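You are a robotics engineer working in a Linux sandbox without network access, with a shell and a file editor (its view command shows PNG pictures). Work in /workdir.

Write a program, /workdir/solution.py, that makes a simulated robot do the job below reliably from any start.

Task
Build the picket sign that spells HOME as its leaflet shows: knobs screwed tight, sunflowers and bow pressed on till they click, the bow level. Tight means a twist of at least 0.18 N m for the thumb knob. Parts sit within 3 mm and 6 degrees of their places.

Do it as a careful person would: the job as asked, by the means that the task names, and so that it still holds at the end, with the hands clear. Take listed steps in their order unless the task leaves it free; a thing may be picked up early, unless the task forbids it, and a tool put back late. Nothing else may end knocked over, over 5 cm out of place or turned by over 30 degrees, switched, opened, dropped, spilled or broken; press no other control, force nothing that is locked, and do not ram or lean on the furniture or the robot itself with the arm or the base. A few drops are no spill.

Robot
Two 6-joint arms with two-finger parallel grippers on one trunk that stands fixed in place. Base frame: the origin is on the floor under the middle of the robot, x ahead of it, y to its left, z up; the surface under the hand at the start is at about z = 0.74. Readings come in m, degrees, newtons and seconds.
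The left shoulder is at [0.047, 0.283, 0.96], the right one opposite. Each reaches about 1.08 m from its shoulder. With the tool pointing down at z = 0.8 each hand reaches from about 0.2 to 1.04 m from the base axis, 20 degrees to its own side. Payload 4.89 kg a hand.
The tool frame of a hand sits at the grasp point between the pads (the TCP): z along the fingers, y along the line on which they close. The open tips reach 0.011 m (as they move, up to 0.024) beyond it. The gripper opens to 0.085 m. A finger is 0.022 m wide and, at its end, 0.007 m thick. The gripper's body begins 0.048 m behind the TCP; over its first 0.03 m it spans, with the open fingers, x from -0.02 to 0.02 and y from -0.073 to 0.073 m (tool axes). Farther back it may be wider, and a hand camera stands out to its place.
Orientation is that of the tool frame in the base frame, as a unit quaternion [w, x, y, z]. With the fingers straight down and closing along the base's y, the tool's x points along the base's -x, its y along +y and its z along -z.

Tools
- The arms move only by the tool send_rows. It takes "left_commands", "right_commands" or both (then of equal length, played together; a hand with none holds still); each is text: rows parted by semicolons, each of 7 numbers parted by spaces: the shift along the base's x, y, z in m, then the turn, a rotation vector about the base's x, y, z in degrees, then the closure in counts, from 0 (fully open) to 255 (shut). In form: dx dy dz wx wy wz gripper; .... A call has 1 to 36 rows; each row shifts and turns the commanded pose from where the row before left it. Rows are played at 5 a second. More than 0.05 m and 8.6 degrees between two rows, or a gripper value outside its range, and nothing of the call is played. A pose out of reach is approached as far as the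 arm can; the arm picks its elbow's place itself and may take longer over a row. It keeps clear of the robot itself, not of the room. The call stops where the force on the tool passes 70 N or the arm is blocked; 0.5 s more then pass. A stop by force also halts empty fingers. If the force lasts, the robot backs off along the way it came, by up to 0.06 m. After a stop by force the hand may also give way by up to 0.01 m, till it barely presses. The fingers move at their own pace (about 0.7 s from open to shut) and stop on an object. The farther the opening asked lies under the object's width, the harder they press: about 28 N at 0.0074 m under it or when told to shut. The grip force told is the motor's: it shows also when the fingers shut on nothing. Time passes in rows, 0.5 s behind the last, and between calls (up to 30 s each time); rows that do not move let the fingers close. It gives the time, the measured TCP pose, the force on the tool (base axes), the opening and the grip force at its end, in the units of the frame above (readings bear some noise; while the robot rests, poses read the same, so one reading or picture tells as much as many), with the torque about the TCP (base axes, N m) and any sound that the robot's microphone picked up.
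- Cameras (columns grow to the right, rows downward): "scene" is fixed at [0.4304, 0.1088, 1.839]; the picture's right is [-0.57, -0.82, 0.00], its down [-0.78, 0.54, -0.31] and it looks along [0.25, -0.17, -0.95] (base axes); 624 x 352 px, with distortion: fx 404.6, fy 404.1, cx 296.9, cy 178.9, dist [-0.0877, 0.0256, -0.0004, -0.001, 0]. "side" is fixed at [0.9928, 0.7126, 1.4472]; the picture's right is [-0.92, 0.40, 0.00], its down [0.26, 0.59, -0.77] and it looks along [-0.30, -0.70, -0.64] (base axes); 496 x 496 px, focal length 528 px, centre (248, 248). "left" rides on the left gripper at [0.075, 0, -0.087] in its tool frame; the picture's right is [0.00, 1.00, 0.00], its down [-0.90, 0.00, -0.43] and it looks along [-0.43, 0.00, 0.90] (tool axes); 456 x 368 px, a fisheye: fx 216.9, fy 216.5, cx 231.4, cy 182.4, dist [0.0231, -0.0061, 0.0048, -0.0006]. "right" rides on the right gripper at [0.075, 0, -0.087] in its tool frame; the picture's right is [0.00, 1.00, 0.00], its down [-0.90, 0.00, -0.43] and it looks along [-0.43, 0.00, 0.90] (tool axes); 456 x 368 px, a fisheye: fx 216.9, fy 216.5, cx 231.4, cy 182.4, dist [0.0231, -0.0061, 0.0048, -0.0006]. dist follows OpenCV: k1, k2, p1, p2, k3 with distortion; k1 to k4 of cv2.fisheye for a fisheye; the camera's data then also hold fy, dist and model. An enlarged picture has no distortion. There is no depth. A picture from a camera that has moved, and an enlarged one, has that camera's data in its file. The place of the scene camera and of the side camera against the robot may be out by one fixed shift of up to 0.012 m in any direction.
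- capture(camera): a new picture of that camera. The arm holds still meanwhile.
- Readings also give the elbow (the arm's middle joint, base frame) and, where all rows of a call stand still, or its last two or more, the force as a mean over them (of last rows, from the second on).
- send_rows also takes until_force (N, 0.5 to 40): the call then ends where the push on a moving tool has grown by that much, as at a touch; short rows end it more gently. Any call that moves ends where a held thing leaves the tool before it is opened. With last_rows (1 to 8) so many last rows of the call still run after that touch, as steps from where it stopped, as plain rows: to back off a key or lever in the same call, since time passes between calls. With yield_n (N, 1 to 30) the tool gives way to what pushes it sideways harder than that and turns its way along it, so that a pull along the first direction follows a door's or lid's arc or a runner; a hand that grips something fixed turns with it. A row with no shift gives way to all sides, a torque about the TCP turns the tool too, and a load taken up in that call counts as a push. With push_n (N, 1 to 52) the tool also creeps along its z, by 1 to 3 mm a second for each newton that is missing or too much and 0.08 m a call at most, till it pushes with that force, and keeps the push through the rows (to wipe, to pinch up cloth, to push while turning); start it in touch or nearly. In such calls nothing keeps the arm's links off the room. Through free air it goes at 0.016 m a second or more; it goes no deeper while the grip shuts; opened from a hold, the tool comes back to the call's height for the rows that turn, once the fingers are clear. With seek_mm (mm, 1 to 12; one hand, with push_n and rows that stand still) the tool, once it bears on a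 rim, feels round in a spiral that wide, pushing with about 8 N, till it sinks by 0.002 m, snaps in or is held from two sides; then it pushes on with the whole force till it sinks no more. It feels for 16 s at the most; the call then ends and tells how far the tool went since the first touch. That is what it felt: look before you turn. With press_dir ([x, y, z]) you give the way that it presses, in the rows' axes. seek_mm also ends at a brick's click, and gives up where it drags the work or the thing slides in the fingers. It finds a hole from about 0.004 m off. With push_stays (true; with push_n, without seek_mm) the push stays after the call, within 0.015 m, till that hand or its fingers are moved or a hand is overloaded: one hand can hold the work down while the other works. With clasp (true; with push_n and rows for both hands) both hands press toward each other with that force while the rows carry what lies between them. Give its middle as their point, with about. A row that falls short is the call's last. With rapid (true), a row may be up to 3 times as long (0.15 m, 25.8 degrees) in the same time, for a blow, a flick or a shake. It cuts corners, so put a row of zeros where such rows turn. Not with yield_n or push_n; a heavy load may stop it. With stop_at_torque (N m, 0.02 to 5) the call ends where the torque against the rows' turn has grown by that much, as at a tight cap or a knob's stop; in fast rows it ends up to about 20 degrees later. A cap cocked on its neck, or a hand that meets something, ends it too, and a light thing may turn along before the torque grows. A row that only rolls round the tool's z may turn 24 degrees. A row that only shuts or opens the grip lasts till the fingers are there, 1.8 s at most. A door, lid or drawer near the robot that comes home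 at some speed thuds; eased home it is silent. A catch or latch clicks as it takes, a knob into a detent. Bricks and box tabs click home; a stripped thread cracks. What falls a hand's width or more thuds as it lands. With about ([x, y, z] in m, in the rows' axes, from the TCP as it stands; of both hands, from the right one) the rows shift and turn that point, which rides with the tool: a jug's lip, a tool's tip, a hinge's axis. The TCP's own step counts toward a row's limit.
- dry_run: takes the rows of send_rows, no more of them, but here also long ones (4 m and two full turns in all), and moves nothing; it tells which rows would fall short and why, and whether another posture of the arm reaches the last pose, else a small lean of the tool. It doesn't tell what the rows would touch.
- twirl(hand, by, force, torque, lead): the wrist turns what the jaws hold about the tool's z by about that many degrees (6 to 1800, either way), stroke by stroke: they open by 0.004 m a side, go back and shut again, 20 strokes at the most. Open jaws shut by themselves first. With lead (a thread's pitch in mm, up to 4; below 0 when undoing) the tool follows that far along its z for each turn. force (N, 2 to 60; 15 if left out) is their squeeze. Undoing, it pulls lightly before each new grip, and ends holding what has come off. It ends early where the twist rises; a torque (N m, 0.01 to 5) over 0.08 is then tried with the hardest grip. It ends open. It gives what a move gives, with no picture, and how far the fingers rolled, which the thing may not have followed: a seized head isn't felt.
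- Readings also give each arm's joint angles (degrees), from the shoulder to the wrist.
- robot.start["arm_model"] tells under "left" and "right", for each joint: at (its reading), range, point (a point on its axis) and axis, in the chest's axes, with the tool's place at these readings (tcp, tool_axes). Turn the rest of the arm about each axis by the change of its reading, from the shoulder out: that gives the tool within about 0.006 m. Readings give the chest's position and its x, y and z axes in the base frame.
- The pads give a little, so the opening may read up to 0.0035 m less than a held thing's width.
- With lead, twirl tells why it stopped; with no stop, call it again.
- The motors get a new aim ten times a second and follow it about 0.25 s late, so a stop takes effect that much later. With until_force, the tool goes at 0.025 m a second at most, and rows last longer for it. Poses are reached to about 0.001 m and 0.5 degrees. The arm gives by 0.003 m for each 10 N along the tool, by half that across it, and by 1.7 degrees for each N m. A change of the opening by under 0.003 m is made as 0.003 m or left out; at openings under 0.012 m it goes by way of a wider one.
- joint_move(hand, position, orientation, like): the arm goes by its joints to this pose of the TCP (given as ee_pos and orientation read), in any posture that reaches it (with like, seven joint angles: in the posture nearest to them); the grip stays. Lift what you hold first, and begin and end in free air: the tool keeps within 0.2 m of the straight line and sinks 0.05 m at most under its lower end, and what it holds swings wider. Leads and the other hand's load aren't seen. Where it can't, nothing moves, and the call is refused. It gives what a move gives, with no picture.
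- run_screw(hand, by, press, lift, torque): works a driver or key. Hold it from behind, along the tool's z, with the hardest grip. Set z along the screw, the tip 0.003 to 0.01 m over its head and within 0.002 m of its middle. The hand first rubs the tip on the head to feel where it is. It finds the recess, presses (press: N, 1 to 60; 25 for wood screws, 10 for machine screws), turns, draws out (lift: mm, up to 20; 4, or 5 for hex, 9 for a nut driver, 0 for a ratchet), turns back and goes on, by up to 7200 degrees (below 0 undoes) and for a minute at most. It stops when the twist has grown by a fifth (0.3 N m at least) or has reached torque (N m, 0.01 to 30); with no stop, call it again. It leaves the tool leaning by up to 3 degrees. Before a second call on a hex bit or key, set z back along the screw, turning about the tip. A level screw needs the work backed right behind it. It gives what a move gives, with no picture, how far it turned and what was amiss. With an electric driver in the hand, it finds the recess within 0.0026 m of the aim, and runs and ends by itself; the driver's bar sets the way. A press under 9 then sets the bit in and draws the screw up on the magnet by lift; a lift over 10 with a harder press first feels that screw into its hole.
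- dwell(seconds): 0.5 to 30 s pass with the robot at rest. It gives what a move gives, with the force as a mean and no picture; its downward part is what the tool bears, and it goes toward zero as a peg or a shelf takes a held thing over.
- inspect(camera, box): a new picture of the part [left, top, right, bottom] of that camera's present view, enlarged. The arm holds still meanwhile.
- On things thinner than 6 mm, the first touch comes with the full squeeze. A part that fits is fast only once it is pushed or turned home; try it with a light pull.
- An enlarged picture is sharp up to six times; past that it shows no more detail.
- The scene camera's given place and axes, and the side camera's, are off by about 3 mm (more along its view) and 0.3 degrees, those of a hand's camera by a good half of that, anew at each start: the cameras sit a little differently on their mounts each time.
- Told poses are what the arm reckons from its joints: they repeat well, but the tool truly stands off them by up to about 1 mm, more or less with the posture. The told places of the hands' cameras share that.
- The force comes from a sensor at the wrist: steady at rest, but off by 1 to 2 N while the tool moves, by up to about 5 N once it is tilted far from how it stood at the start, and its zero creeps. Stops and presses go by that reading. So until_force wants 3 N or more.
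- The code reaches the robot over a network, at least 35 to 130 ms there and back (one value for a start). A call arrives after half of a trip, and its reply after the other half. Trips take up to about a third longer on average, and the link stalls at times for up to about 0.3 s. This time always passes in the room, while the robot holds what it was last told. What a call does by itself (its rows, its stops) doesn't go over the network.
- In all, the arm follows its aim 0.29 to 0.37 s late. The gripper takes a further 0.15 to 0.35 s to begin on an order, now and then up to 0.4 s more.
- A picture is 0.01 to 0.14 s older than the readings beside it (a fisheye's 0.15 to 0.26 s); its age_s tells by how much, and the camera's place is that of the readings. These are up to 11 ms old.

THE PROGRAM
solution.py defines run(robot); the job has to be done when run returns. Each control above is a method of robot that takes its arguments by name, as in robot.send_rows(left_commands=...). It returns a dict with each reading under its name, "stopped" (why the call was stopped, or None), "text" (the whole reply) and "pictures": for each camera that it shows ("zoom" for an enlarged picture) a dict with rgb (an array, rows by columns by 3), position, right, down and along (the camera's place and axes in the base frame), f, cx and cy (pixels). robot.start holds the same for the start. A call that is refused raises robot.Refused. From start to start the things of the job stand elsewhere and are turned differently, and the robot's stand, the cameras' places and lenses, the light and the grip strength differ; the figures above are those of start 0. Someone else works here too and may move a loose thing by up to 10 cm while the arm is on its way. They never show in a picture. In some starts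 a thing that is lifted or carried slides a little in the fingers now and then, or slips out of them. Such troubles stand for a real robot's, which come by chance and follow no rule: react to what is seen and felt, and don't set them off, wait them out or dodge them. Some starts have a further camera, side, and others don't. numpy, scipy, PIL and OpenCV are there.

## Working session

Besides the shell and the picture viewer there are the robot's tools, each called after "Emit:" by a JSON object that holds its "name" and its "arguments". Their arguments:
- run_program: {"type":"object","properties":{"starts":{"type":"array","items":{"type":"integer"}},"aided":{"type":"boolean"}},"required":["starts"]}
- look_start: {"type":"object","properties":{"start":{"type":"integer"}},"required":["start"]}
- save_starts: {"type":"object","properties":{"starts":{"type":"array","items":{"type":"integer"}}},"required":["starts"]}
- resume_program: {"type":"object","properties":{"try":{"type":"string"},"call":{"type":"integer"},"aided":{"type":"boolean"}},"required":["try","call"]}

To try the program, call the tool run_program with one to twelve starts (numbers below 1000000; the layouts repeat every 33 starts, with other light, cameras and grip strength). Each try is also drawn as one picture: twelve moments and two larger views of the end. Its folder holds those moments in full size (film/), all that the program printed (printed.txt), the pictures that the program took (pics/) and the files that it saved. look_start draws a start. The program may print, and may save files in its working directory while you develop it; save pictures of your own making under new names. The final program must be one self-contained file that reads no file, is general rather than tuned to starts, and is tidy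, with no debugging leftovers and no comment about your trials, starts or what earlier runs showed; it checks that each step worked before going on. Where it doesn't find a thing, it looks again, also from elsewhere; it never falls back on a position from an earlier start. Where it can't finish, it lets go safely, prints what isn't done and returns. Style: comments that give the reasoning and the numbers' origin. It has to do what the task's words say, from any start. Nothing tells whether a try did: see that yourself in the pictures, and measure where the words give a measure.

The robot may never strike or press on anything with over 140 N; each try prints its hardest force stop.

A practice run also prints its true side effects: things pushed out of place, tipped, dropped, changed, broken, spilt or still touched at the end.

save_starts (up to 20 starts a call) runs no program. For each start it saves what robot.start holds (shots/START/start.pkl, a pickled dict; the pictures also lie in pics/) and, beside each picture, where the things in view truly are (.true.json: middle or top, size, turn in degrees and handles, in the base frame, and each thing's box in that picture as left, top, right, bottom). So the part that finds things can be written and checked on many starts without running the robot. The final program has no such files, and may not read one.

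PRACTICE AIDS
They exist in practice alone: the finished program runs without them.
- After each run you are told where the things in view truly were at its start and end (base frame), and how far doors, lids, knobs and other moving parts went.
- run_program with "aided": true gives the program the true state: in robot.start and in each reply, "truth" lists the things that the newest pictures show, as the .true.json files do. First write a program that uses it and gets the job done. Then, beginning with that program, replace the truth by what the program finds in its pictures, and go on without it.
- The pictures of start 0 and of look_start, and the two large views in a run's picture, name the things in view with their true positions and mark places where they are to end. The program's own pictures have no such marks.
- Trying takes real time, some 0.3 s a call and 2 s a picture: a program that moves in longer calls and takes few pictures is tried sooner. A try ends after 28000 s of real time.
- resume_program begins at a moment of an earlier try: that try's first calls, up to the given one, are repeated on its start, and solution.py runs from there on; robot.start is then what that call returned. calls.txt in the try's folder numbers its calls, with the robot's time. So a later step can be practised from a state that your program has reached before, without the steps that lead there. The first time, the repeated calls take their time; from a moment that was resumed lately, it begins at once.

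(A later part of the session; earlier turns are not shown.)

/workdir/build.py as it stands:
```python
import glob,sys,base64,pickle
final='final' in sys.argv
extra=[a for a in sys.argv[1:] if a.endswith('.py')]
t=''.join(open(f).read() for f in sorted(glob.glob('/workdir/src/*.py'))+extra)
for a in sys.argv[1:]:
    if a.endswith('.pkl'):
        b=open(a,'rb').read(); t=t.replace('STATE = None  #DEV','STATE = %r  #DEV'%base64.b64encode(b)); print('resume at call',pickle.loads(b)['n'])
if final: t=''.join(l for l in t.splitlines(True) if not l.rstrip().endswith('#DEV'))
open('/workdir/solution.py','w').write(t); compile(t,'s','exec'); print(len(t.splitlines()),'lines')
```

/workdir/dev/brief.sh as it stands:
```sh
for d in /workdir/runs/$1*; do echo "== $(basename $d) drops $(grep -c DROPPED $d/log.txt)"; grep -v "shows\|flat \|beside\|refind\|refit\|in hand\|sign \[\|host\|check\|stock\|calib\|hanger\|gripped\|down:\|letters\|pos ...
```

Emit:
{"name": "run_program", "arguments": {"starts": [198,199,200,201,202,203,204,205,206,207,208,209]}}

```text
start 198: the program ran to its end; ended at 1838 s after 836 calls; force stops 0; side effects: none; picture: runs/050_start198/film.png
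truly, at the start (base frame, m): sign back middle [0.7, -0.015, 0.769], turned -90.0 degrees; white picket middle [0.646, 0.37, 0.765], turned -90.0 degrees; green picket middle [0.646, 0.285, 0.765], turned -90.0 degrees; white picket middle [0.647, -0.315, 0.765], turned -90.0 degrees; green picket middle [0.647, -0.4, 0.765], turned -90.0 degrees; cross rail middle [0.547, -0.015, 0.761], turned -90.0 degrees; cross rail middle [0.85, -0.015, 0.761], turned -90.0 degrees; letter h plaque middle [0.877, 0.279, 0.757], turned 34.0 degrees; wreath plaque middle [0.82, 0.37, 0.765], turned -90.0 degrees; letter m plaque middle [0.843, -0.289, 0.757], turned -79.0 degrees; letter e plaque middle [0.901, -0.382, 0.753], turned -111.0 degrees; thumb knob middle [0.546, 0.159, 0.758], turned -160.0 degrees; sunflower button middle [0.69, 0.195, 0.759], turned -90.0 degrees; thumb knob middle [0.613, 0.221, 0.758], turned -156.0 degrees; sunflower button middle [0.755, 0.195, 0.759], turned -90.0 degrees; thumb knob middle [0.538, -0.21, 0.758], turned -124.0 degrees
truly, at the end (base frame, m): sign back middle [0.699, -0.013, 0.769], turned -90.0 degrees; white picket middle [0.698, 0.085, 0.771], turned -90.0 degrees; green picket middle [0.698, 0.019, 0.771], turned -90.0 degrees; white picket middle [0.698, -0.046, 0.771], turned -90.0 degrees; green picket middle [0.697, -0.112, 0.771], turned -90.0 degrees; cross rail middle [0.624, -0.013, 0.776], turned -90.0 degrees; cross rail middle [0.748, -0.014, 0.776], turned -90.0 degrees; letter h plaque middle [0.686, 0.086, 0.78], turned 89.0 degrees; wreath plaque middle [0.686, 0.019, 0.788], turned -91.0 degrees; letter m plaque middle [0.686, -0.045, 0.78], turned -90.0 degrees; letter e plaque middle [0.685,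 -0.112, 0.78], turned -90.0 degrees; thumb knob middle [0.624, 0.086, 0.79], turned 177.0 degrees; sunflower button middle [0.624, 0.02, 0.792], turned -91.0 degrees; thumb knob middle [0.748, 0.085, 0.79], turned -172.0 degrees; sunflower button middle [0.748, 0.019, 0.792], turned -90.0 degrees; thumb knob middle [0.623, -0.112, 0.79], turned -151.0 degrees
The sign is finished.

start 199: the program ran to its end; ended at 2051 s after 979 calls; force stops 0; side effects: none; picture: runs/050_start199/film.png
truly, at the start (base frame, m): sign back middle [0.647, 0.021, 0.769], turned -90.0 degrees; white picket middle [0.598, 0.424, 0.765], turned 82.0 degrees; green picket middle [0.607, 0.324, 0.765], turned -98.0 degrees; white picket middle [0.593, -0.279, 0.765], turned -90.0 degrees; green picket middle [0.692, -0.398, 0.761], turned -86.0 degrees; cross rail middle [0.493, 0.021, 0.761], turned -90.0 degrees; cross rail middle [0.796, 0.021, 0.761], turned -90.0 degrees; letter h plaque middle [0.766, 0.321, 0.757], turned -90.0 degrees; wreath plaque middle [0.766, 0.406, 0.765], turned -90.0 degrees; letter m plaque middle [0.869, -0.224, 0.748], turned -88.0 degrees; letter e plaque middle [0.894, -0.36, 0.748], turned 109.0 degrees; thumb knob middle [0.487, 0.191, 0.758], turned -173.0 degrees; sunflower button middle [0.62, 0.203, 0.759], turned 75.0 degrees; thumb knob middle [0.571, 0.231, 0.758], turned -90.0 degrees; sunflower button middle [0.691, 0.247, 0.759], turned -12.0 degrees; thumb knob middle [0.606, -0.174, 0.758], turned 158.0 degrees
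truly, at the end (base frame, m): sign back middle [0.645, 0.023, 0.769], turned -90.0 degrees; white picket middle [0.643, 0.121, 0.771], turned -91.0 degrees; green picket middle [0.643, 0.056, 0.771], turned -90.0 degrees; white picket middle [0.643, -0.01, 0.771], turned -90.0 degrees; green picket middle [0.643, -0.076, 0.771], turned -90.0 degrees; cross rail middle [0.57, 0.023, 0.776], turned -90.0 degrees; cross rail middle [0.693, 0.022, 0.776], turned -90.0 degrees; letter h plaque middle [0.631, 0.122, 0.78], turned -91.0 degrees; wreath plaque middle [0.631, 0.056, 0.788], turned -90.0 degrees; letter m plaque middle [0.632, -0.009, 0.78], turned -90.0 degrees; letter e plaque middle [0.632, -0.076, 0.78], turned -90.0 degrees; thumb knob middle [0.57, 0.122, 0.79], turned 165.0 degrees; sunflower button middle [0.693, 0.055, 0.792], turned 74.0 degrees; thumb knob middle [0.694, 0.121, 0.79], turned -111.0 degrees; sunflower button middle [0.569, 0.056, 0.792], turned -13.0 degrees; thumb knob middle [0.693, -0.077, 0.79], turned 130.0 degrees
The sign is finished.

start 200: the program ran to its end; ended at 1939 s after 944 calls; force stops 0; side effects: none; picture: runs/050_start200/film.png
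truly, at the start (base frame, m): sign back middle [0.75, -0.065, 0.769], turned -90.0 degrees; white picket middle [0.696, 0.32, 0.765], turned -90.0 degrees; green picket middle [0.696, 0.235, 0.765], turned -90.0 degrees; white picket middle [0.697, -0.365, 0.765], turned -90.0 degrees; green picket middle [0.7, -0.499, 0.759], turned 72.0 degrees; cross rail middle [0.597, -0.065, 0.761], turned -90.0 degrees; cross rail middle [0.9, -0.065, 0.761], turned -90.0 degrees; letter h plaque middle [0.908, 0.228, 0.757], turned -88.0 degrees; wreath plaque middle [0.87, 0.32, 0.765], turned -90.0 degrees; letter m plaque middle [0.933, -0.271, 0.755], turned 177.0 degrees; letter e plaque middle [0.967, -0.376, 0.748], turned 178.0 degrees; thumb knob middle [0.607, 0.126, 0.758], turned -102.0 degrees; sunflower button middle [0.74, 0.145, 0.759], turned -90.0 degrees; thumb knob middle [0.574, 0.173, 0.758], turned -88.0 degrees; sunflower button middle [0.658, 0.141, 0.759], turned 83.0 degrees; thumb knob middle [0.597, -0.26, 0.758], turned -67.0 degrees
truly, at the end (base frame, m): sign back middle [0.748, -0.063, 0.769], turned -90.0 degrees; white picket middle [0.746, 0.036, 0.771], turned -90.0 degrees; green picket middle [0.746, -0.031, 0.771], turned -90.0 degrees; white picket middle [0.745, -0.096, 0.771], turned -90.0 degrees; green picket middle [0.745, -0.162, 0.771], turned -90.0 degrees; cross rail middle [0.673, -0.064, 0.776], turned -90.0 degrees; cross rail middle [0.797, -0.063, 0.776], turned -90.0 degrees; letter h plaque middle [0.735, 0.036, 0.78], turned -90.0 degrees; wreath plaque middle [0.734, -0.031, 0.788], turned -90.0 degrees; letter m plaque middle [0.734, -0.096, 0.78], turned -90.0 degrees; letter e plaque middle [0.733, -0.161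, 0.78], turned -90.0 degrees; thumb knob middle [0.796, 0.036, 0.79], turned -127.0 degrees; sunflower button middle [0.796, -0.03, 0.792], turned -85.0 degrees; thumb knob middle [0.672, 0.036, 0.79], turned -107.0 degrees; sunflower button middle [0.672, -0.03, 0.792], turned 95.0 degrees; thumb knob middle [0.672, -0.162, 0.79], turned -101.0 degrees
The sign is finished.

start 201: the program ran to its end; ended at 1749 s after 811 calls; force stops 0; side effects: none; picture: runs/050_start201/film.png
truly, at the start (base frame, m): sign back middle [0.7, -0.015, 0.769], turned -90.0 degrees; white picket middle [0.646, 0.37, 0.765], turned -90.0 degrees; green picket middle [0.646, 0.285, 0.765], turned -90.0 degrees; white picket middle [0.646, -0.315, 0.765], turned -90.0 degrees; green picket middle [0.769, -0.443, 0.757], turned -59.0 degrees; cross rail middle [0.547, -0.015, 0.761], turned -90.0 degrees; cross rail middle [0.85, -0.015, 0.761], turned -90.0 degrees; letter h plaque middle [0.82, 0.285, 0.757], turned -90.0 degrees; wreath plaque middle [0.799, 0.382, 0.765], turned 13.0 degrees; letter m plaque middle [0.957, -0.291, 0.748], turned -67.0 degrees; letter e plaque middle [0.841, -0.29, 0.757], turned -126.0 degrees; thumb knob middle [0.626, 0.164, 0.758], turned 75.0 degrees; sunflower button middle [0.69, 0.195, 0.759], turned -90.0 degrees; thumb knob middle [0.516, 0.213, 0.758], turned 157.0 degrees; sunflower button middle [0.747, 0.219, 0.759], turned -38.0 degrees; thumb knob middle [0.528, -0.217, 0.758], turned -104.0 degrees
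truly, at the end (base frame, m): sign back middle [0.698, -0.014, 0.769], turned -90.0 degrees; white picket middle [0.695, 0.085, 0.771], turned -90.0 degrees; green picket middle [0.696, 0.019, 0.771], turned -90.0 degrees; white picket middle [0.697, -0.047, 0.771], turned -90.0 degrees; green picket middle [0.697, -0.113, 0.771], turned -89.0 degrees; cross rail middle [0.623, -0.015, 0.776], turned -90.0 degrees; cross rail middle [0.747, -0.014, 0.776], turned -90.0 degrees; letter h plaque middle [0.684, 0.085, 0.78], turned -90.0 degrees; wreath plaque middle [0.684, 0.018, 0.788], turned -90.0 degrees; letter m plaque middle [0.685, -0.046, 0.78], turned -90.0 degrees; letter e plaque middle [0.685, -0.113, 0.78], turned -89.0 degrees; thumb knob middle [0.746, 0.085, 0.79], turned 57.0 degrees; sunflower button middle [0.746, 0.019, 0.792], turned -90.0 degrees; thumb knob middle [0.622, 0.084, 0.79], turned 141.0 degrees; sunflower button middle [0.622, 0.018, 0.792], turned -39.0 degrees; thumb knob middle [0.747, -0.113, 0.79], turned -128.0 degrees
The sign is finished.

start 202: the program ran to its end; ended at 1882 s after 892 calls; force stops 0; side effects: none; picture: runs/050_start202/film.png
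truly, at the start (base frame, m): sign back middle [0.7, 0.035, 0.769], turned -90.0 degrees; white picket middle [0.609, 0.431, 0.765], turned 80.0 degrees; green picket middle [0.646, 0.335, 0.765], turned -90.0 degrees; white picket middle [0.703, -0.26, 0.765], turned -103.0 degrees; green picket middle [0.719, -0.37, 0.765], turned -84.0 degrees; cross rail middle [0.547, 0.035, 0.761], turned -90.0 degrees; cross rail middle [0.85, 0.035, 0.761], turned -90.0 degrees; letter h plaque middle [0.82, 0.335, 0.757], turned -90.0 degrees; wreath plaque middle [0.855, 0.42, 0.765], turned -63.0 degrees; letter m plaque middle [0.886, -0.367, 0.755], turned -81.0 degrees; letter e plaque middle [1.026, -0.208, 0.748], turned -26.0 degrees; thumb knob middle [0.557, 0.256, 0.758], turned -2.0 degrees; sunflower button middle [0.696, 0.253, 0.759], turned -4.0 degrees; thumb knob middle [0.55, 0.212, 0.758], turned -26.0 degrees; sunflower button middle [0.755, 0.245, 0.759], turned -90.0 degrees; thumb knob middle [0.523, -0.15, 0.758], turned 71.0 degrees
truly, at the end (base frame, m): sign back middle [0.7, 0.036, 0.769], turned -90.0 degrees; white picket middle [0.698, 0.135, 0.771], turned -90.0 degrees; green picket middle [0.698, 0.069, 0.771], turned -90.0 degrees; white picket middle [0.698, 0.003, 0.771], turned -90.0 degrees; green picket middle [0.698, -0.063, 0.771], turned -90.0 degrees; cross rail middle [0.624, 0.036, 0.776], turned -90.0 degrees; cross rail middle [0.748, 0.036, 0.776], turned -90.0 degrees; letter h plaque middle [0.687, 0.135, 0.78], turned -90.0 degrees; wreath plaque middle [0.686, 0.069, 0.788], turned -90.0 degrees; letter m plaque middle [0.686, 0.004, 0.78], turned -90.0 degrees; letter e plaque middle [0.687, -0.062, 0.78],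 turned -90.0 degrees; thumb knob middle [0.624, 0.135, 0.79], turned -34.0 degrees; sunflower button middle [0.624, 0.069, 0.792], turned -3.0 degrees; thumb knob middle [0.748, 0.135, 0.79], turned -48.0 degrees; sunflower button middle [0.748, 0.069, 0.792], turned -90.0 degrees; thumb knob middle [0.624, -0.063, 0.79], turned 45.0 degrees
The sign is finished.

start 203: the program ran to its end; ended at 1793 s after 808 calls; force stops 0; side effects: none; picture: runs/050_start203/film.png
truly, at the start (base frame, m): sign back middle [0.6, -0.015, 0.769], turned -90.0 degrees; white picket middle [0.546, 0.37, 0.765], turned -90.0 degrees; green picket middle [0.546, 0.285, 0.765], turned -90.0 degrees; white picket middle [0.546, -0.315, 0.765], turned -90.0 degrees; green picket middle [0.54, -0.45, 0.758], turned -124.0 degrees; cross rail middle [0.447, -0.015, 0.761], turned -90.0 degrees; cross rail middle [0.75, -0.015, 0.761], turned -90.0 degrees; letter h plaque middle [0.773, 0.294, 0.757], turned 139.0 degrees; wreath plaque middle [0.72, 0.37, 0.765], turned -90.0 degrees; letter m plaque middle [0.829, -0.294, 0.748], turned -63.0 degrees; letter e plaque middle [0.82, -0.406, 0.748], turned -56.0 degrees; thumb knob middle [0.471, 0.21, 0.758], turned 175.0 degrees; sunflower button middle [0.419, 0.225, 0.759], turned 4.0 degrees; thumb knob middle [0.565, 0.214, 0.758], turned 35.0 degrees; sunflower button middle [0.655, 0.195, 0.759], turned -90.0 degrees; thumb knob middle [0.435, -0.236, 0.758], turned 142.0 degrees
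truly, at the end (base frame, m): sign back middle [0.599, -0.013, 0.769], turned -90.0 degrees; white picket middle [0.598, 0.085, 0.771], turned -90.0 degrees; green picket middle [0.598, 0.019, 0.771], turned -90.0 degrees; white picket middle [0.597, -0.047, 0.771], turned -91.0 degrees; green picket middle [0.598, -0.113, 0.771], turned -90.0 degrees; cross rail middle [0.525, -0.014, 0.776], turned -90.0 degrees; cross rail middle [0.648, -0.014, 0.776], turned -91.0 degrees; letter h plaque middle [0.587, 0.085, 0.78], turned 90.0 degrees; wreath plaque middle [0.586, 0.019, 0.788], turned -90.0 degrees; letter m plaque middle [0.585, -0.046, 0.78], turned -91.0 degrees; letter e plaque middle [0.587, -0.112, 0.78], turned -90.0 degrees; thumb knob middle [0.524, 0.086, 0.79], turned 148.0 degrees; sunflower button middle [0.524, 0.02, 0.792], turned 4.0 degrees; thumb knob middle [0.648, 0.085, 0.79], turned 10.0 degrees; sunflower button middle [0.648, 0.019, 0.792], turned -90.0 degrees; thumb knob middle [0.524, -0.112, 0.79], turned 116.0 degrees
The sign is finished.

start 204: the program ran to its end; ended at 1996 s after 938 calls; force stops 0; side effects: none; picture: runs/050_start204/film.png
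truly, at the start (base frame, m): sign back middle [0.7, -0.015, 0.769], turned -90.0 degrees; white picket middle [0.663, 0.373, 0.765], turned 90.0 degrees; green picket middle [0.647, 0.285, 0.765], turned -90.0 degrees; white picket middle [0.646, -0.315, 0.765], turned -90.0 degrees; green picket middle [0.646, -0.4, 0.765], turned -90.0 degrees; cross rail middle [0.547, -0.015, 0.761], turned -90.0 degrees; cross rail middle [0.85, -0.015, 0.761], turned -90.0 degrees; letter h plaque middle [0.82, 0.285, 0.757], turned -90.0 degrees; wreath plaque middle [0.88, 0.38, 0.764], turned 142.0 degrees; letter m plaque middle [0.823, -0.224, 0.757], turned 152.0 degrees; letter e plaque middle [0.888, -0.424, 0.755], turned 44.0 degrees; thumb knob middle [0.507, 0.278, 0.753], turned 176.0 degrees; sunflower button middle [0.628, 0.171, 0.759], turned 5.0 degrees; thumb knob middle [0.55, 0.228, 0.758], turned 100.0 degrees; sunflower button middle [0.755, 0.195, 0.759], turned -90.0 degrees; thumb knob middle [0.537, -0.206, 0.758], turned 85.0 degrees
truly, at the end (base frame, m): sign back middle [0.699, -0.013, 0.769], turned -90.0 degrees; white picket middle [0.698, 0.085, 0.771], turned -90.0 degrees; green picket middle [0.698, 0.019, 0.771], turned -90.0 degrees; white picket middle [0.698, -0.047, 0.771], turned -90.0 degrees; green picket middle [0.697, -0.113, 0.771], turned -90.0 degrees; cross rail middle [0.625, -0.013, 0.776], turned -90.0 degrees; cross rail middle [0.748, -0.013, 0.776], turned -90.0 degrees; letter h plaque middle [0.686, 0.086, 0.78], turned -90.0 degrees; wreath plaque middle [0.686, 0.019, 0.788], turned -90.0 degrees; letter m plaque middle [0.686, -0.046, 0.78], turned -90.0 degrees; letter e plaque middle [0.686, -0.113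, 0.78], turned -90.0 degrees; thumb knob middle [0.624, 0.086, 0.79], turned 140.0 degrees; sunflower button middle [0.624, 0.02, 0.792], turned 5.0 degrees; thumb knob middle [0.748, 0.086, 0.79], turned 85.0 degrees; sunflower button middle [0.748, 0.02, 0.792], turned -90.0 degrees; thumb knob middle [0.624, -0.112, 0.79], turned 65.0 degrees
The sign is finished.

start 205: the program ran to its end; ended at 1795 s after 819 calls; force stops 0; side effects: none; picture: runs/050_start205/film.png
truly, at the start (base frame, m): sign back middle [0.65, -0.015, 0.769], turned -90.0 degrees; white picket middle [0.596, 0.37, 0.765], turned -90.0 degrees; green picket middle [0.596, 0.285, 0.765], turned -90.0 degrees; white picket middle [0.596, -0.315, 0.765], turned -90.0 degrees; green picket middle [0.596, -0.4, 0.765], turned -90.0 degrees; cross rail middle [0.497, -0.015, 0.761], turned -90.0 degrees; cross rail middle [0.8, -0.015, 0.761], turned -90.0 degrees; letter h plaque middle [0.77, 0.285, 0.757], turned -90.0 degrees; wreath plaque middle [0.77, 0.37, 0.765], turned -90.0 degrees; letter m plaque middle [0.889, -0.268, 0.748], turned 39.0 degrees; letter e plaque middle [0.809, -0.438, 0.757], turned -147.0 degrees; thumb knob middle [0.641, 0.228, 0.758], turned 59.0 degrees; sunflower button middle [0.634, 0.171, 0.759], turned 132.0 degrees; thumb knob middle [0.575, 0.195, 0.758], turned -90.0 degrees; sunflower button middle [0.704, 0.221, 0.759], turned -176.0 degrees; thumb knob middle [0.474, -0.229, 0.758], turned 136.0 degrees
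truly, at the end (base frame, m): sign back middle [0.648, -0.013, 0.769], turned -91.0 degrees; white picket middle [0.647, 0.086, 0.771], turned -91.0 degrees; green picket middle [0.646, 0.02, 0.771], turned -91.0 degrees; white picket middle [0.646, -0.046, 0.771], turned -91.0 degrees; green picket middle [0.644, -0.113, 0.771], turned -91.0 degrees; cross rail middle [0.573, -0.012, 0.776], turned -91.0 degrees; cross rail middle [0.696, -0.014, 0.776], turned -91.0 degrees; letter h plaque middle [0.635, 0.086, 0.78], turned -91.0 degrees; wreath plaque middle [0.635, 0.02, 0.788], turned -91.0 degrees; letter m plaque middle [0.635, -0.046, 0.78], turned -91.0 degrees; letter e plaque middle [0.633, -0.113, 0.78], turned -90.0 degrees; thumb knob middle [0.698, 0.085, 0.79], turned 32.0 degrees; sunflower button middle [0.697, 0.019, 0.792], turned 132.0 degrees; thumb knob middle [0.574, 0.087, 0.79], turned -114.0 degrees; sunflower button middle [0.573, 0.021, 0.792], turned -178.0 degrees; thumb knob middle [0.571, -0.111, 0.79], turned 117.0 degrees
The sign is finished.

start 206: the program ran to its end; ended at 1970 s after 905 calls; force stops 0; side effects: none; picture: runs/050_start206/film.png
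truly, at the start (base frame, m): sign back middle [0.8, -0.065, 0.769], turned -90.0 degrees; white picket middle [0.747, 0.32, 0.765], turned -90.0 degrees; green picket middle [0.747, 0.235, 0.765], turned -90.0 degrees; white picket middle [0.746, -0.365, 0.765], turned -90.0 degrees; green picket middle [0.776, -0.491, 0.761], turned -52.0 degrees; cross rail middle [0.647, -0.065, 0.761], turned -90.0 degrees; cross rail middle [0.95, -0.065, 0.761], turned -90.0 degrees; letter h plaque middle [0.921, 0.226, 0.757], turned 9.0 degrees; wreath plaque middle [0.942, 0.311, 0.765], turned 58.0 degrees; letter m plaque middle [0.996, -0.482, 0.754], turned -65.0 degrees; letter e plaque middle [0.958, -0.304, 0.757], turned 94.0 degrees; thumb knob middle [0.721, 0.157, 0.758], turned -65.0 degrees; sunflower button middle [0.79, 0.145, 0.759], turned -90.0 degrees; thumb knob middle [0.606, 0.178, 0.753], turned 134.0 degrees; sunflower button middle [0.855, 0.145, 0.759], turned -90.0 degrees; thumb knob middle [0.617, -0.309, 0.758], turned -116.0 degrees
truly, at the end (base frame, m): sign back middle [0.8, -0.063, 0.769], turned -90.0 degrees; white picket middle [0.798, 0.035, 0.771], turned -90.0 degrees; green picket middle [0.798, -0.03, 0.771], turned -90.0 degrees; white picket middle [0.798, -0.096, 0.771], turned -90.0 degrees; green picket middle [0.798, -0.162, 0.771], turned -90.0 degrees; cross rail middle [0.725, -0.064, 0.776], turned -90.0 degrees; cross rail middle [0.849, -0.063, 0.776], turned -90.0 degrees; letter h plaque middle [0.786, 0.035, 0.78], turned 89.0 degrees; wreath plaque middle [0.787, -0.03, 0.788], turned -91.0 degrees; letter m plaque middle [0.786, -0.096, 0.78], turned -91.0 degrees; letter e plaque middle [0.786, -0.162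, 0.78], turned -90.0 degrees; thumb knob middle [0.848, 0.036, 0.79], turned -82.0 degrees; sunflower button middle [0.724, -0.03, 0.792], turned -90.0 degrees; thumb knob middle [0.724, 0.036, 0.79], turned 157.0 degrees; sunflower button middle [0.848, -0.03, 0.792], turned -91.0 degrees; thumb knob middle [0.724, -0.162, 0.79], turned -134.0 degrees
The sign is finished.

start 207: the program ran to its end; ended at 1744 s after 826 calls; force stops 0; side effects: none; picture: runs/050_start207/film.png
truly, at the start (base frame, m): sign back middle [0.65, -0.065, 0.769], turned -90.0 degrees; white picket middle [0.596, 0.32, 0.765], turned -90.0 degrees; green picket middle [0.596, 0.235, 0.765], turned -90.0 degrees; white picket middle [0.596, -0.365, 0.765], turned -90.0 degrees; green picket middle [0.596, -0.45, 0.765], turned -90.0 degrees; cross rail middle [0.497, -0.065, 0.761], turned -90.0 degrees; cross rail middle [0.8, -0.065, 0.761], turned -90.0 degrees; letter h plaque middle [0.832, 0.229, 0.756], turned 156.0 degrees; wreath plaque middle [0.822, 0.32, 0.765], turned -117.0 degrees; letter m plaque middle [0.746, -0.399, 0.757], turned -2.0 degrees; letter e plaque middle [0.832, -0.349, 0.756], turned -57.0 degrees; thumb knob middle [0.503, 0.178, 0.758], turned 94.0 degrees; sunflower button middle [0.64, 0.145, 0.759], turned -90.0 degrees; thumb knob middle [0.551, 0.113, 0.758], turned -97.0 degrees; sunflower button middle [0.705, 0.145, 0.759], turned -90.0 degrees; thumb knob middle [0.471, -0.261, 0.758], turned 34.0 degrees
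truly, at the end (base frame, m): sign back middle [0.649, -0.064, 0.769], turned -90.0 degrees; white picket middle [0.647, 0.034, 0.771], turned -90.0 degrees; green picket middle [0.648, -0.032, 0.771], turned -90.0 degrees; white picket middle [0.647, -0.098, 0.771], turned -90.0 degrees; green picket middle [0.646, -0.163, 0.771], turned -90.0 degrees; cross rail middle [0.574, -0.064, 0.776], turned -90.0 degrees; cross rail middle [0.698, -0.064, 0.776], turned -90.0 degrees; letter h plaque middle [0.636, 0.034, 0.78], turned 90.0 degrees; wreath plaque middle [0.636, -0.032, 0.788], turned -90.0 degrees; letter m plaque middle [0.636, -0.098, 0.78], turned -90.0 degrees; letter e plaque middle [0.635, -0.163, 0.78], turned -90.0 degrees; thumb knob middle [0.574, 0.035, 0.79], turned 69.0 degrees; sunflower button middle [0.574, -0.031, 0.792], turned -91.0 degrees; thumb knob middle [0.698, 0.035, 0.79], turned -119.0 degrees; sunflower button middle [0.698, -0.031, 0.792], turned -90.0 degrees; thumb knob middle [0.574, -0.163, 0.79], turned 11.0 degrees
The sign is finished.

start 208: the program ran to its end; ended at 2136 s after 1166 calls; force stops 0; side effects: none; picture: runs/050_start208/film.png
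truly, at the start (base frame, m): sign back middle [0.7, -0.015, 0.769], turned -90.0 degrees; white picket middle [0.646, 0.37, 0.765], turned -90.0 degrees; green picket middle [0.646, 0.285, 0.765], turned -90.0 degrees; white picket middle [0.647, -0.315, 0.765], turned -90.0 degrees; green picket middle [0.672, -0.394, 0.763], turned 88.0 degrees; cross rail middle [0.547, -0.015, 0.761], turned -90.0 degrees; cross rail middle [0.85, -0.015, 0.761], turned -90.0 degrees; letter h plaque middle [0.82, 0.285, 0.757], turned -90.0 degrees; wreath plaque middle [0.802, 0.369, 0.765], turned 99.0 degrees; letter m plaque middle [0.951, -0.299, 0.748], turned -129.0 degrees; letter e plaque middle [0.849, -0.283, 0.757], turned 89.0 degrees; thumb knob middle [0.549, 0.154, 0.758], turned -103.0 degrees; sunflower button middle [0.69, 0.195, 0.759], turned -90.0 degrees; thumb knob middle [0.625, 0.195, 0.758], turned -90.0 degrees; sunflower button middle [0.755, 0.195, 0.759], turned -90.0 degrees; thumb knob middle [0.577, -0.255, 0.758], turned -17.0 degrees
truly, at the end (base frame, m): sign back middle [0.699, -0.014, 0.769], turned -90.0 degrees; white picket middle [0.698, 0.085, 0.771], turned -90.0 degrees; green picket middle [0.697, 0.018, 0.771], turned -90.0 degrees; white picket middle [0.696, -0.047, 0.771], turned -90.0 degrees; green picket middle [0.695, -0.113, 0.771], turned -90.0 degrees; cross rail middle [0.623, -0.014, 0.776], turned -90.0 degrees; cross rail middle [0.747, -0.015, 0.776], turned -90.0 degrees; letter h plaque middle [0.686, 0.085, 0.78], turned -90.0 degrees; wreath plaque middle [0.686, 0.018, 0.788], turned -90.0 degrees; letter m plaque middle [0.685, -0.046, 0.78], turned -90.0 degrees; letter e plaque middle [0.684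, -0.112, 0.78], turned -91.0 degrees; thumb knob middle [0.624, 0.085, 0.79], turned -127.0 degrees; sunflower button middle [0.623, 0.019, 0.792], turned -90.0 degrees; thumb knob middle [0.748, 0.085, 0.79], turned -114.0 degrees; sunflower button middle [0.747, 0.019, 0.792], turned -105.0 degrees; thumb knob middle [0.623, -0.113, 0.79], turned -44.0 degrees
The sign is finished.

start 209: the program ran to its end; ended at 1777 s after 844 calls; force stops 0; side effects: none; picture: runs/050_start209/film.png
truly, at the start (base frame, m): sign back middle [0.75, -0.065, 0.769], turned -90.0 degrees; white picket middle [0.657, 0.332, 0.762], turned -72.0 degrees; green picket middle [0.696, 0.235, 0.765], turned -90.0 degrees; white picket middle [0.696, -0.365, 0.765], turned -90.0 degrees; green picket middle [0.654, -0.49, 0.759], turned 118.0 degrees; cross rail middle [0.597, -0.065, 0.761], turned -90.0 degrees; cross rail middle [0.9, -0.065, 0.761], turned -90.0 degrees; letter h plaque middle [0.902, 0.239, 0.757], turned 144.0 degrees; wreath plaque middle [0.898, 0.337, 0.765], turned 171.0 degrees; letter m plaque middle [0.95, -0.41, 0.753], turned -7.0 degrees; letter e plaque middle [0.851, -0.443, 0.757], turned 167.0 degrees; thumb knob middle [0.587, 0.17, 0.758], turned -8.0 degrees; sunflower button middle [0.74, 0.145, 0.759], turned -90.0 degrees; thumb knob middle [0.651, 0.175, 0.758], turned -171.0 degrees; sunflower button middle [0.805, 0.145, 0.759], turned -90.0 degrees; thumb knob middle [0.613, -0.294, 0.758], turned 146.0 degrees
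truly, at the end (base frame, m): sign back middle [0.749, -0.063, 0.769], turned -90.0 degrees; white picket middle [0.748, 0.036, 0.771], turned -90.0 degrees; green picket middle [0.747, -0.03, 0.771], turned -90.0 degrees; white picket middle [0.747, -0.096, 0.771], turned -90.0 degrees; green picket middle [0.746, -0.162, 0.771], turned -90.0 degrees; cross rail middle [0.674, -0.062, 0.776], turned -90.0 degrees; cross rail middle [0.798, -0.064, 0.776], turned -90.0 degrees; letter h plaque middle [0.737, 0.036, 0.78], turned 90.0 degrees; wreath plaque middle [0.736, -0.03, 0.788], turned -90.0 degrees; letter m plaque middle [0.736, -0.095, 0.78], turned -90.0 degrees; letter e plaque middle [0.735, -0.162, 0.78], turned -90.0 degrees; thumb knob middle [0.674, 0.036, 0.79], turned -36.0 degrees; sunflower button middle [0.674, -0.03, 0.792], turned -91.0 degrees; thumb knob middle [0.798, 0.036, 0.79], turned 166.0 degrees; sunflower button middle [0.798, -0.03, 0.792], turned -91.0 degrees; thumb knob middle [0.673, -0.162, 0.79], turned 118.0 degrees
The sign is finished.
```

```bash
cd /workdir && sh dev/brief.sh 050 2 260; grep -h "twirl" runs/050_*/log.txt | grep -c "torque asked"; grep -h "twirl" runs/050_start198/log.txt | tail -3 | cut -c1-400
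```

```text
== 050_start198 drops 0
== 050_start199 drops 0
3 green: L19 RES L0? MISS L0? MISS L0? MISS L3? MISS L91 RES MOVED L3? MISS L3 dir MOVED L3 dir MOVED L176? MISS L3? MISS L3 dir 
== 050_start200 drops 1
0 white: L0 dir DROPPED L18 dir WRONG L7 dir 
== 050_start201 drops 0
== 050_start202 drops 1
== 050_start203 drops 0
== 050_start204 drops 3
== 050_start205 drops 0
== 050_start206 drops 0
== 050_start207 drops 0
== 050_start208 drops 2
16 M: L0 L0 dir DROPPED L166 RES L179 RES L89 RES L0 dir 
== 050_start209 drops 0
48
    twirl: sunk 2.1 force [-0.81 -0.93  0.14] {'fingers rolled': 1030.0, 'strokes': 7}
    twirl: sunk 3.2 force [-0.63 -0.96 -0.05] {'fingers rolled': 910.0, 'strokes': 6}
    twirl: sunk 3.6 force [-0.7  -0.63 -0.1 ] {'stopped': 'the twist at the wrist rose to the torque asked for', 'fingers rolled': 227.0, 'strokes': 4}
```

```bash
cd /workdir && python3 build.py final && sed -n 1,150p solution.py
```

```text
2505 lines
"""Build the HOME picket sign as its leaflet shows, with two arms and their hand cameras.

The hands first photograph the table and find the kit's parts by colour. Each part is then measured
by fitting a model of its outline to close-ups, taken, measured again in the jaws, and lowered onto
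its pegs by feel. Knobs are turned till the twist rises; sunflowers and bow are pressed till they
click. A step counts as done only once the part has been seen in its place. A part that has slipped
or been moved is searched for and taken anew, and one that lies awkwardly is first laid down flat.

Poses are 4 x 4 matrices in the base frame. Lengths are in metres and angles in degrees, unless
a comment says millimetres.
"""

import collections
import functools
import itertools

import cv2
import numpy as np
from scipy.ndimage import gaussian_filter
from scipy.spatial import ConvexHull
from scipy.spatial.transform import Rotation

MM = 0.001
UP = np.array([0.0, 0.0, 1.0])
SIX_WAYS = np.vstack([np.eye(3), -np.eye(3)])


# ---------------------------------------------------------------- geometry

def unit(v):
    return np.asarray(v, float) / np.linalg.norm(v)


def rot(vector):
    """Rotation matrix of a rotation vector in degrees."""
    return Rotation.from_rotvec(np.asarray(vector, float), degrees=True).as_matrix()


def rotvec(matrix):
    return Rotation.from_matrix(matrix).as_rotvec(degrees=True)


def rot_z(degrees):
    return rot([0, 0, degrees])


def swing(a, b):
    """Rotation vector (degrees) of the shortest turn from direction a to direction b."""
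    axis = np.cross(a, b)
    sine = np.linalg.norm(axis)
    if sine < 1e-9:
        return np.zeros(3) if np.dot(a, b) > 0 else 180 * unit(np.cross(a, [0.6, 0.8, 0.1]))
    return axis / sine * np.degrees(np.arctan2(sine, np.dot(a, b)))


def angle(a, b):
    return float(np.linalg.norm(swing(a, b)))


def wrap(degrees, period=360):
    return (degrees + period / 2) % period - period / 2


def frame(place=(0, 0, 0), axes=None):
    """A pose as a 4 x 4 matrix."""
    pose = np.eye(4)
    pose[:3, 3] = place
    if axes is not None:
        pose[:3, :3] = axes
    return pose


def inverse(pose):
    return frame(-pose[:3, :3].T @ pose[:3, 3], pose[:3, :3].T)


def carry(pose, points):
    """Points of a pose's own frame, in the frame that the pose is given in."""
    return np.asarray(points, float) @ pose[:3, :3].T + pose[:3, 3]


def grid(xs, ys, z):
    """A level lattice of points, with x along the rows and y along the columns."""
    return np.stack(np.broadcast_arrays(xs[:, None], ys[None], z), -1)


def shifted(pose, shift):
    return frame(pose[:3, 3] + shift, pose[:3, :3])


def heading(pose):
    return float(np.degrees(np.arctan2(pose[1, 0], pose[0, 0])))


def tilt(pose):
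    return angle(pose[:3, 2], UP)


class Solid:
    """A convex body, given by its corners."""

    def __init__(self, corners):
        self.corners = np.asarray(corners, float)
        self.planes = np.unique(ConvexHull(self.corners).equations.round(7), axis=0)
        self.middle = self.corners.mean(0)
        self.radius = np.linalg.norm(self.corners - self.middle, axis=1).max()

    def crossed(self, eye, points, reach, margin):
        """Which sight lines eye + t (point - eye), 0 < t < reach, pass through the grown body."""
        slope = (points - eye) @ self.planes[:, :3].T
        start = self.planes[:, :3] @ eye + self.planes[:, 3] - margin
        cut = -start / np.where(np.abs(slope) < 1e-12, 1e-12, slope)
        enter = np.where(slope <= -1e-12, cut, 0).max(1)
        leave = np.where(slope > -1e-12, cut, reach).min(1)
        return np.maximum(enter, 0) < np.minimum(leave, reach)

    def gap(self, points):
        """Distance of points from the body (a lower bound near corners; below 0 inside)."""
        return (points @ self.planes[:, :3].T + self.planes[:, 3]).max(1)


def ring(radius, z, x=0.0, y=0.0, count=28):
    """A level circle; like the three helpers below it takes millimetres and gives metres."""
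    turn = np.arange(count) * 2 * np.pi / count
    return np.c_[x + radius * np.cos(turn), y + radius * np.sin(turn), np.full(count, z)] * MM


def outline(corners, z):
    return np.c_[np.asarray(corners, float), np.full(len(corners), z)] * MM


def prism(corners, bottom, top):
    return Solid(np.vstack([outline(corners, bottom), outline(corners, top)]))


def turned(profile, x=0.0, y=0.0, count=28):
    """A body of revolution from (radius, z) pairs."""
    return Solid(np.vstack([ring(radius, z, x, y, count) for radius, z in profile]))


def oblong(x0, x1, y0, y1):
    return [(x0, y0), (x1, y0), (x1, y1), (x0, y1)]


# ---------------------------------------------------------------- the kit
# Sizes are in mm, measured in close-up pictures of the parts. Each part's frame has its origin in
# the middle of its underside, z out of the sign's face and x toward the sign's top (the ring).

BRIGHT, DARK = np.ones(3) / 3 ** 0.5, -np.ones(3) / 3 ** 0.5
```

```bash
cd /workdir && awk '/^STEP 3/,/^STEP 4/' runs/050_start199/log.txt | grep -v "beside\|stock [^g]" | cut -c1-230 | head -110
```

```text
STEP 3 green picket (0, -99.0, 0) t 250.5
    refind [(0.9, [-12.0, -1.0], 5.0, 'green picket')]
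      flat 0.34 [ 681.2 -398.9  753.9] tilt 0.4 head 3.13 free 0.76 [ 681.4 -395.9  753.3] tilt 19.5 head 3.13
      shows 55 covered 0.98 share 0.87
      shows 56 covered 0.97 share 0.94
  located green picket [ 681.4 -395.9  753.3] tilt 19.5 head 3.13 share 0.76 views 54 
  plan RESTAGE right (0, 52, -18, 0, [0.0, 0.0, 0.0]) pitch 0 open 68 cost 4.3 goal [ 623.8 -279.   753.2] tilt 0.0 head -0.02
      shows 57 covered 0.98 share 0.83
    refit [ 681.3 -395.9  753.4] tilt 19.3 head 3.16
      shows 58 covered 0.97 share 0.82
    refit [ 681.2 -396.   753.6] tilt 19.1 head 3.18
    gripped 0.0525 28.7 hold [ 0.2  2.4 18.2] tilt 162.4 head -179.65
    in hand 59 shift [ 0.32 -0.23 -0.11] turn [ 0.27  0.24 -0.17] share 0.87 w 0.0525
    in hand 60 shift [ 0.06  0.09 -0.16] turn [ 0.16  0.15 -0.03] share 0.85 w 0.0525
    refind []
    EDGE? bar 0.30 ['0.21 [ 610.2 -281.6  768.7] tilt 94.4 head 0.22', '0.16 [ 608.7 -283.   777. ] tilt 51.3 head 1.15']
  located green picket [ 623.8 -279.2  760.4] tilt 0.4 head 0.05 share 0.28 views 61 NOT THERE
  MISS 1
    refind []
    EDGE? bar 0.30 ['0.20 [ 584.9 -291.5  780.7] tilt 81.0 head 1.12', '0.17 [ 622.4 -291.4  773.9] tilt 84.2 head 1.14']
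  located green picket [ 623.8 -279.2  760.4] tilt 0.4 head 0.05 share 0.29 views 64 NOT THERE
  MISS 2
  stock green picket [(0.81, [624.0, -280.0], 0.0)]
    refind []
    EDGE? bar 0.30 ['0.20 [ 622.4 -284.6  777.1] tilt 53.7 head 1.24', '0.18 [ 688.9 -286.2  785.7] tilt 64.2 head -178.62']
  located green picket [ 624.3 -279.8  757. ] tilt 0.0 head 0.00 share 0.49 views 73 NOT THERE
  MISS 3
    refind [(0.84, [-10.0, 0.0], 0.0, 'green picket')]
      flat 0.44 [ 624.4 -279.7  756.4] tilt 1.4 head 0.76 free 0.71 [ 624.3 -280.   755.1] tilt 3.7 head 1.17
      shows 77 covered 0.05 share 0.60
  located green picket [ 624.3 -280.   755.1] tilt 3.7 head 1.17 share 0.71 views 76 NOT THERE
  MISS 4
  stock green picket [(0.84, [624.0, -282.0], 0.0)]
    refind []
    EDGE? bar 0.30 ['0.34 [ 632.7 -288.8  773.2] tilt 91.6 head -178.81', '0.34 [ 618.2 -299.7  783.3] tilt 97.3 head 1.29']
      shows 86 covered 0.61 share 0.29
      shows 87 covered 0.65 share 0.31
  located green picket [ 632.7 -288.8  773.2] tilt 91.6 head -178.81 share 0.23 views 85 
  plan RESTAGE right (180, 9.0, -90, 0, [-0.0, -0.0, -0.0]) pitch 0 open 25 cost 9.0 goal [ 623.8 -279.   763.5] tilt 65.0 head -0.02
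      shows 88 covered 0.46 share 0.05
    MOVED
    refind [(0.61, [5.0, 17.0], 0.0, 'green picket')]
      flat 0.56 [ 624.3 -280.6  753.4] tilt 0.9 head 0.23 free 0.70 [ 624.2 -280.5  754.5] tilt 3.7 head 1.00
      shows 90 covered 0.06 share 0.86
  located green picket [ 624.2 -280.5  754.5] tilt 3.7 head 1.00 share 0.70 views 89 NOT THERE
  MISS 5
    refind [(0.83, [-9.0, 0.0], 0.0, 'green picket')]
      flat 0.45 [ 624.4 -279.9  755.7] tilt 1.4 head 0.58 free 0.72 [ 624.1 -280.   755.4] tilt 3.6 head 1.14
      shows 93 covered 0.27 share 0.63
      shows 94 covered 0.53 share 0.86
  located green picket [ 624.1 -280.   755.4] tilt 3.6 head 1.14 share 0.72 views 92 
  plan direct right (0, 52, 0, 0, [0.0, -0.0, 0.0]) pitch 0 open 68 cost 1.5 goal [633.9 -78.  763. ] tilt 0.0 head -0.02
      shows 95 covered 0.05 share 0.89
    MOVED
    refind [(0.77, [-9.0, -3.0], 5.0, 'green picket')]
      flat 0.58 [ 624.6 -280.   755.7] tilt 2.1 head 1.39 free 0.78 [ 624.2 -280.   755.7] tilt 3.5 head 1.24
      shows 97 covered 0.30 share 0.77
      shows 98 covered 0.75 share 0.93
  located green picket [ 624.2 -280.   755.7] tilt 3.5 head 1.24 share 0.78 views 96 
  plan direct right (0, 52, 0, -20, [0.0, 0.0, 0.0]) pitch 0 open 68 cost 2.9 goal [633.9 -78.  763. ] tilt 0.0 head -0.02
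      shows 99 covered 0.11 share 0.84
    MOVED
    refind [(0.63, [-9.0, 0.0], 0.0, 'green picket')]
      flat 0.52 [ 624.4 -281.   753. ] tilt 0.8 head 0.30 free 0.60 [ 624.4 -281.1  753.6] tilt 4.0 head 0.87
      flat 0.54 [ 624.2 -281.3  761.3] tilt 179.3 head 0.25 free 0.62 [ 624.  -281.   762.1] tilt 176.7 head 0.88
      shows 101 covered 0.07 share 0.93
  located green picket [ 624.  -281.   762.1] tilt 176.7 head 0.88 share 0.62 views 100 NOT THERE
  MISS 6
  stock green picket [(0.79, [624.0, -280.0], 0.0)]
    refind [(0.94, [-10.0, 0.0], 0.0, 'green picket')]
      flat 0.46 [ 624.4 -279.9  756.2] tilt 1.3 head 0.69 free 0.74 [ 624.2 -280.   755.2] tilt 3.8 head 1.16
      shows 110 covered 0.13 share 0.64
  located green picket [ 624.2 -280.   755.2] tilt 3.8 head 1.16 share 0.74 views 109 NOT THERE
  MISS 7
    refind [(0.9, [-9.0, 0.0], 0.0, 'green picket')]
      flat 0.57 [ 624.5 -279.9  755.3] tilt 2.0 head 1.30 free 0.77 [ 624.2 -279.8  755.6] tilt 3.6 head 1.23
      shows 113 covered 0.34 share 0.80
      shows 114 covered 0.54 share 0.92
  located green picket [ 624.2 -279.8  755.6] tilt 3.6 head 1.23 share 0.77 views 112 
  plan direct right (0, 52, 0, 0, [0.0, 0.0, 0.0]) pitch 0 open 68 cost 1.5 goal [633.9 -78.  763. ] tilt 0.0 head -0.02
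      shows 115 covered 0.41 share 0.92
    refit [ 624.1 -279.8  755.5] tilt 3.6 head 1.20
      shows 116 covered 0.89 share 0.92
    refit [ 624.1 -280.   755.4] tilt 3.6 head 1.25
    gripped 0.0522 28.4 hold [-0.3 -0.6 23.4] tilt 179.3 head -179.91
    in hand 117 shift [ 0.31 -0.11 -0.12] turn [-0.08 -0.24 -0.22] share 0.90 w 0.0522
    sign [118] [-0.04 -0.06  0.14] turn 0.16 share 0.64 407
    in hand 119 shift [ 0.06  0.02 -0.06] turn [-0.08 -0.01  0.03] share 0.85 w 0.0522
    host 120 [-0.35  0.25  0.  ] share 0.70 99 
    down: height 0.3 off [0.36 0.01] force [-1.   0.1  0.4] True 
    sign [121] [ 0.24 -0.04  0.36] turn -0.24 share 0.68 617
    check 122 [0.63 0.81] turn -0.13 shares [0.84]
checkpoint 04 call 355
STEP 4 rail (62.0, 0, 9.0) t 569.4
```

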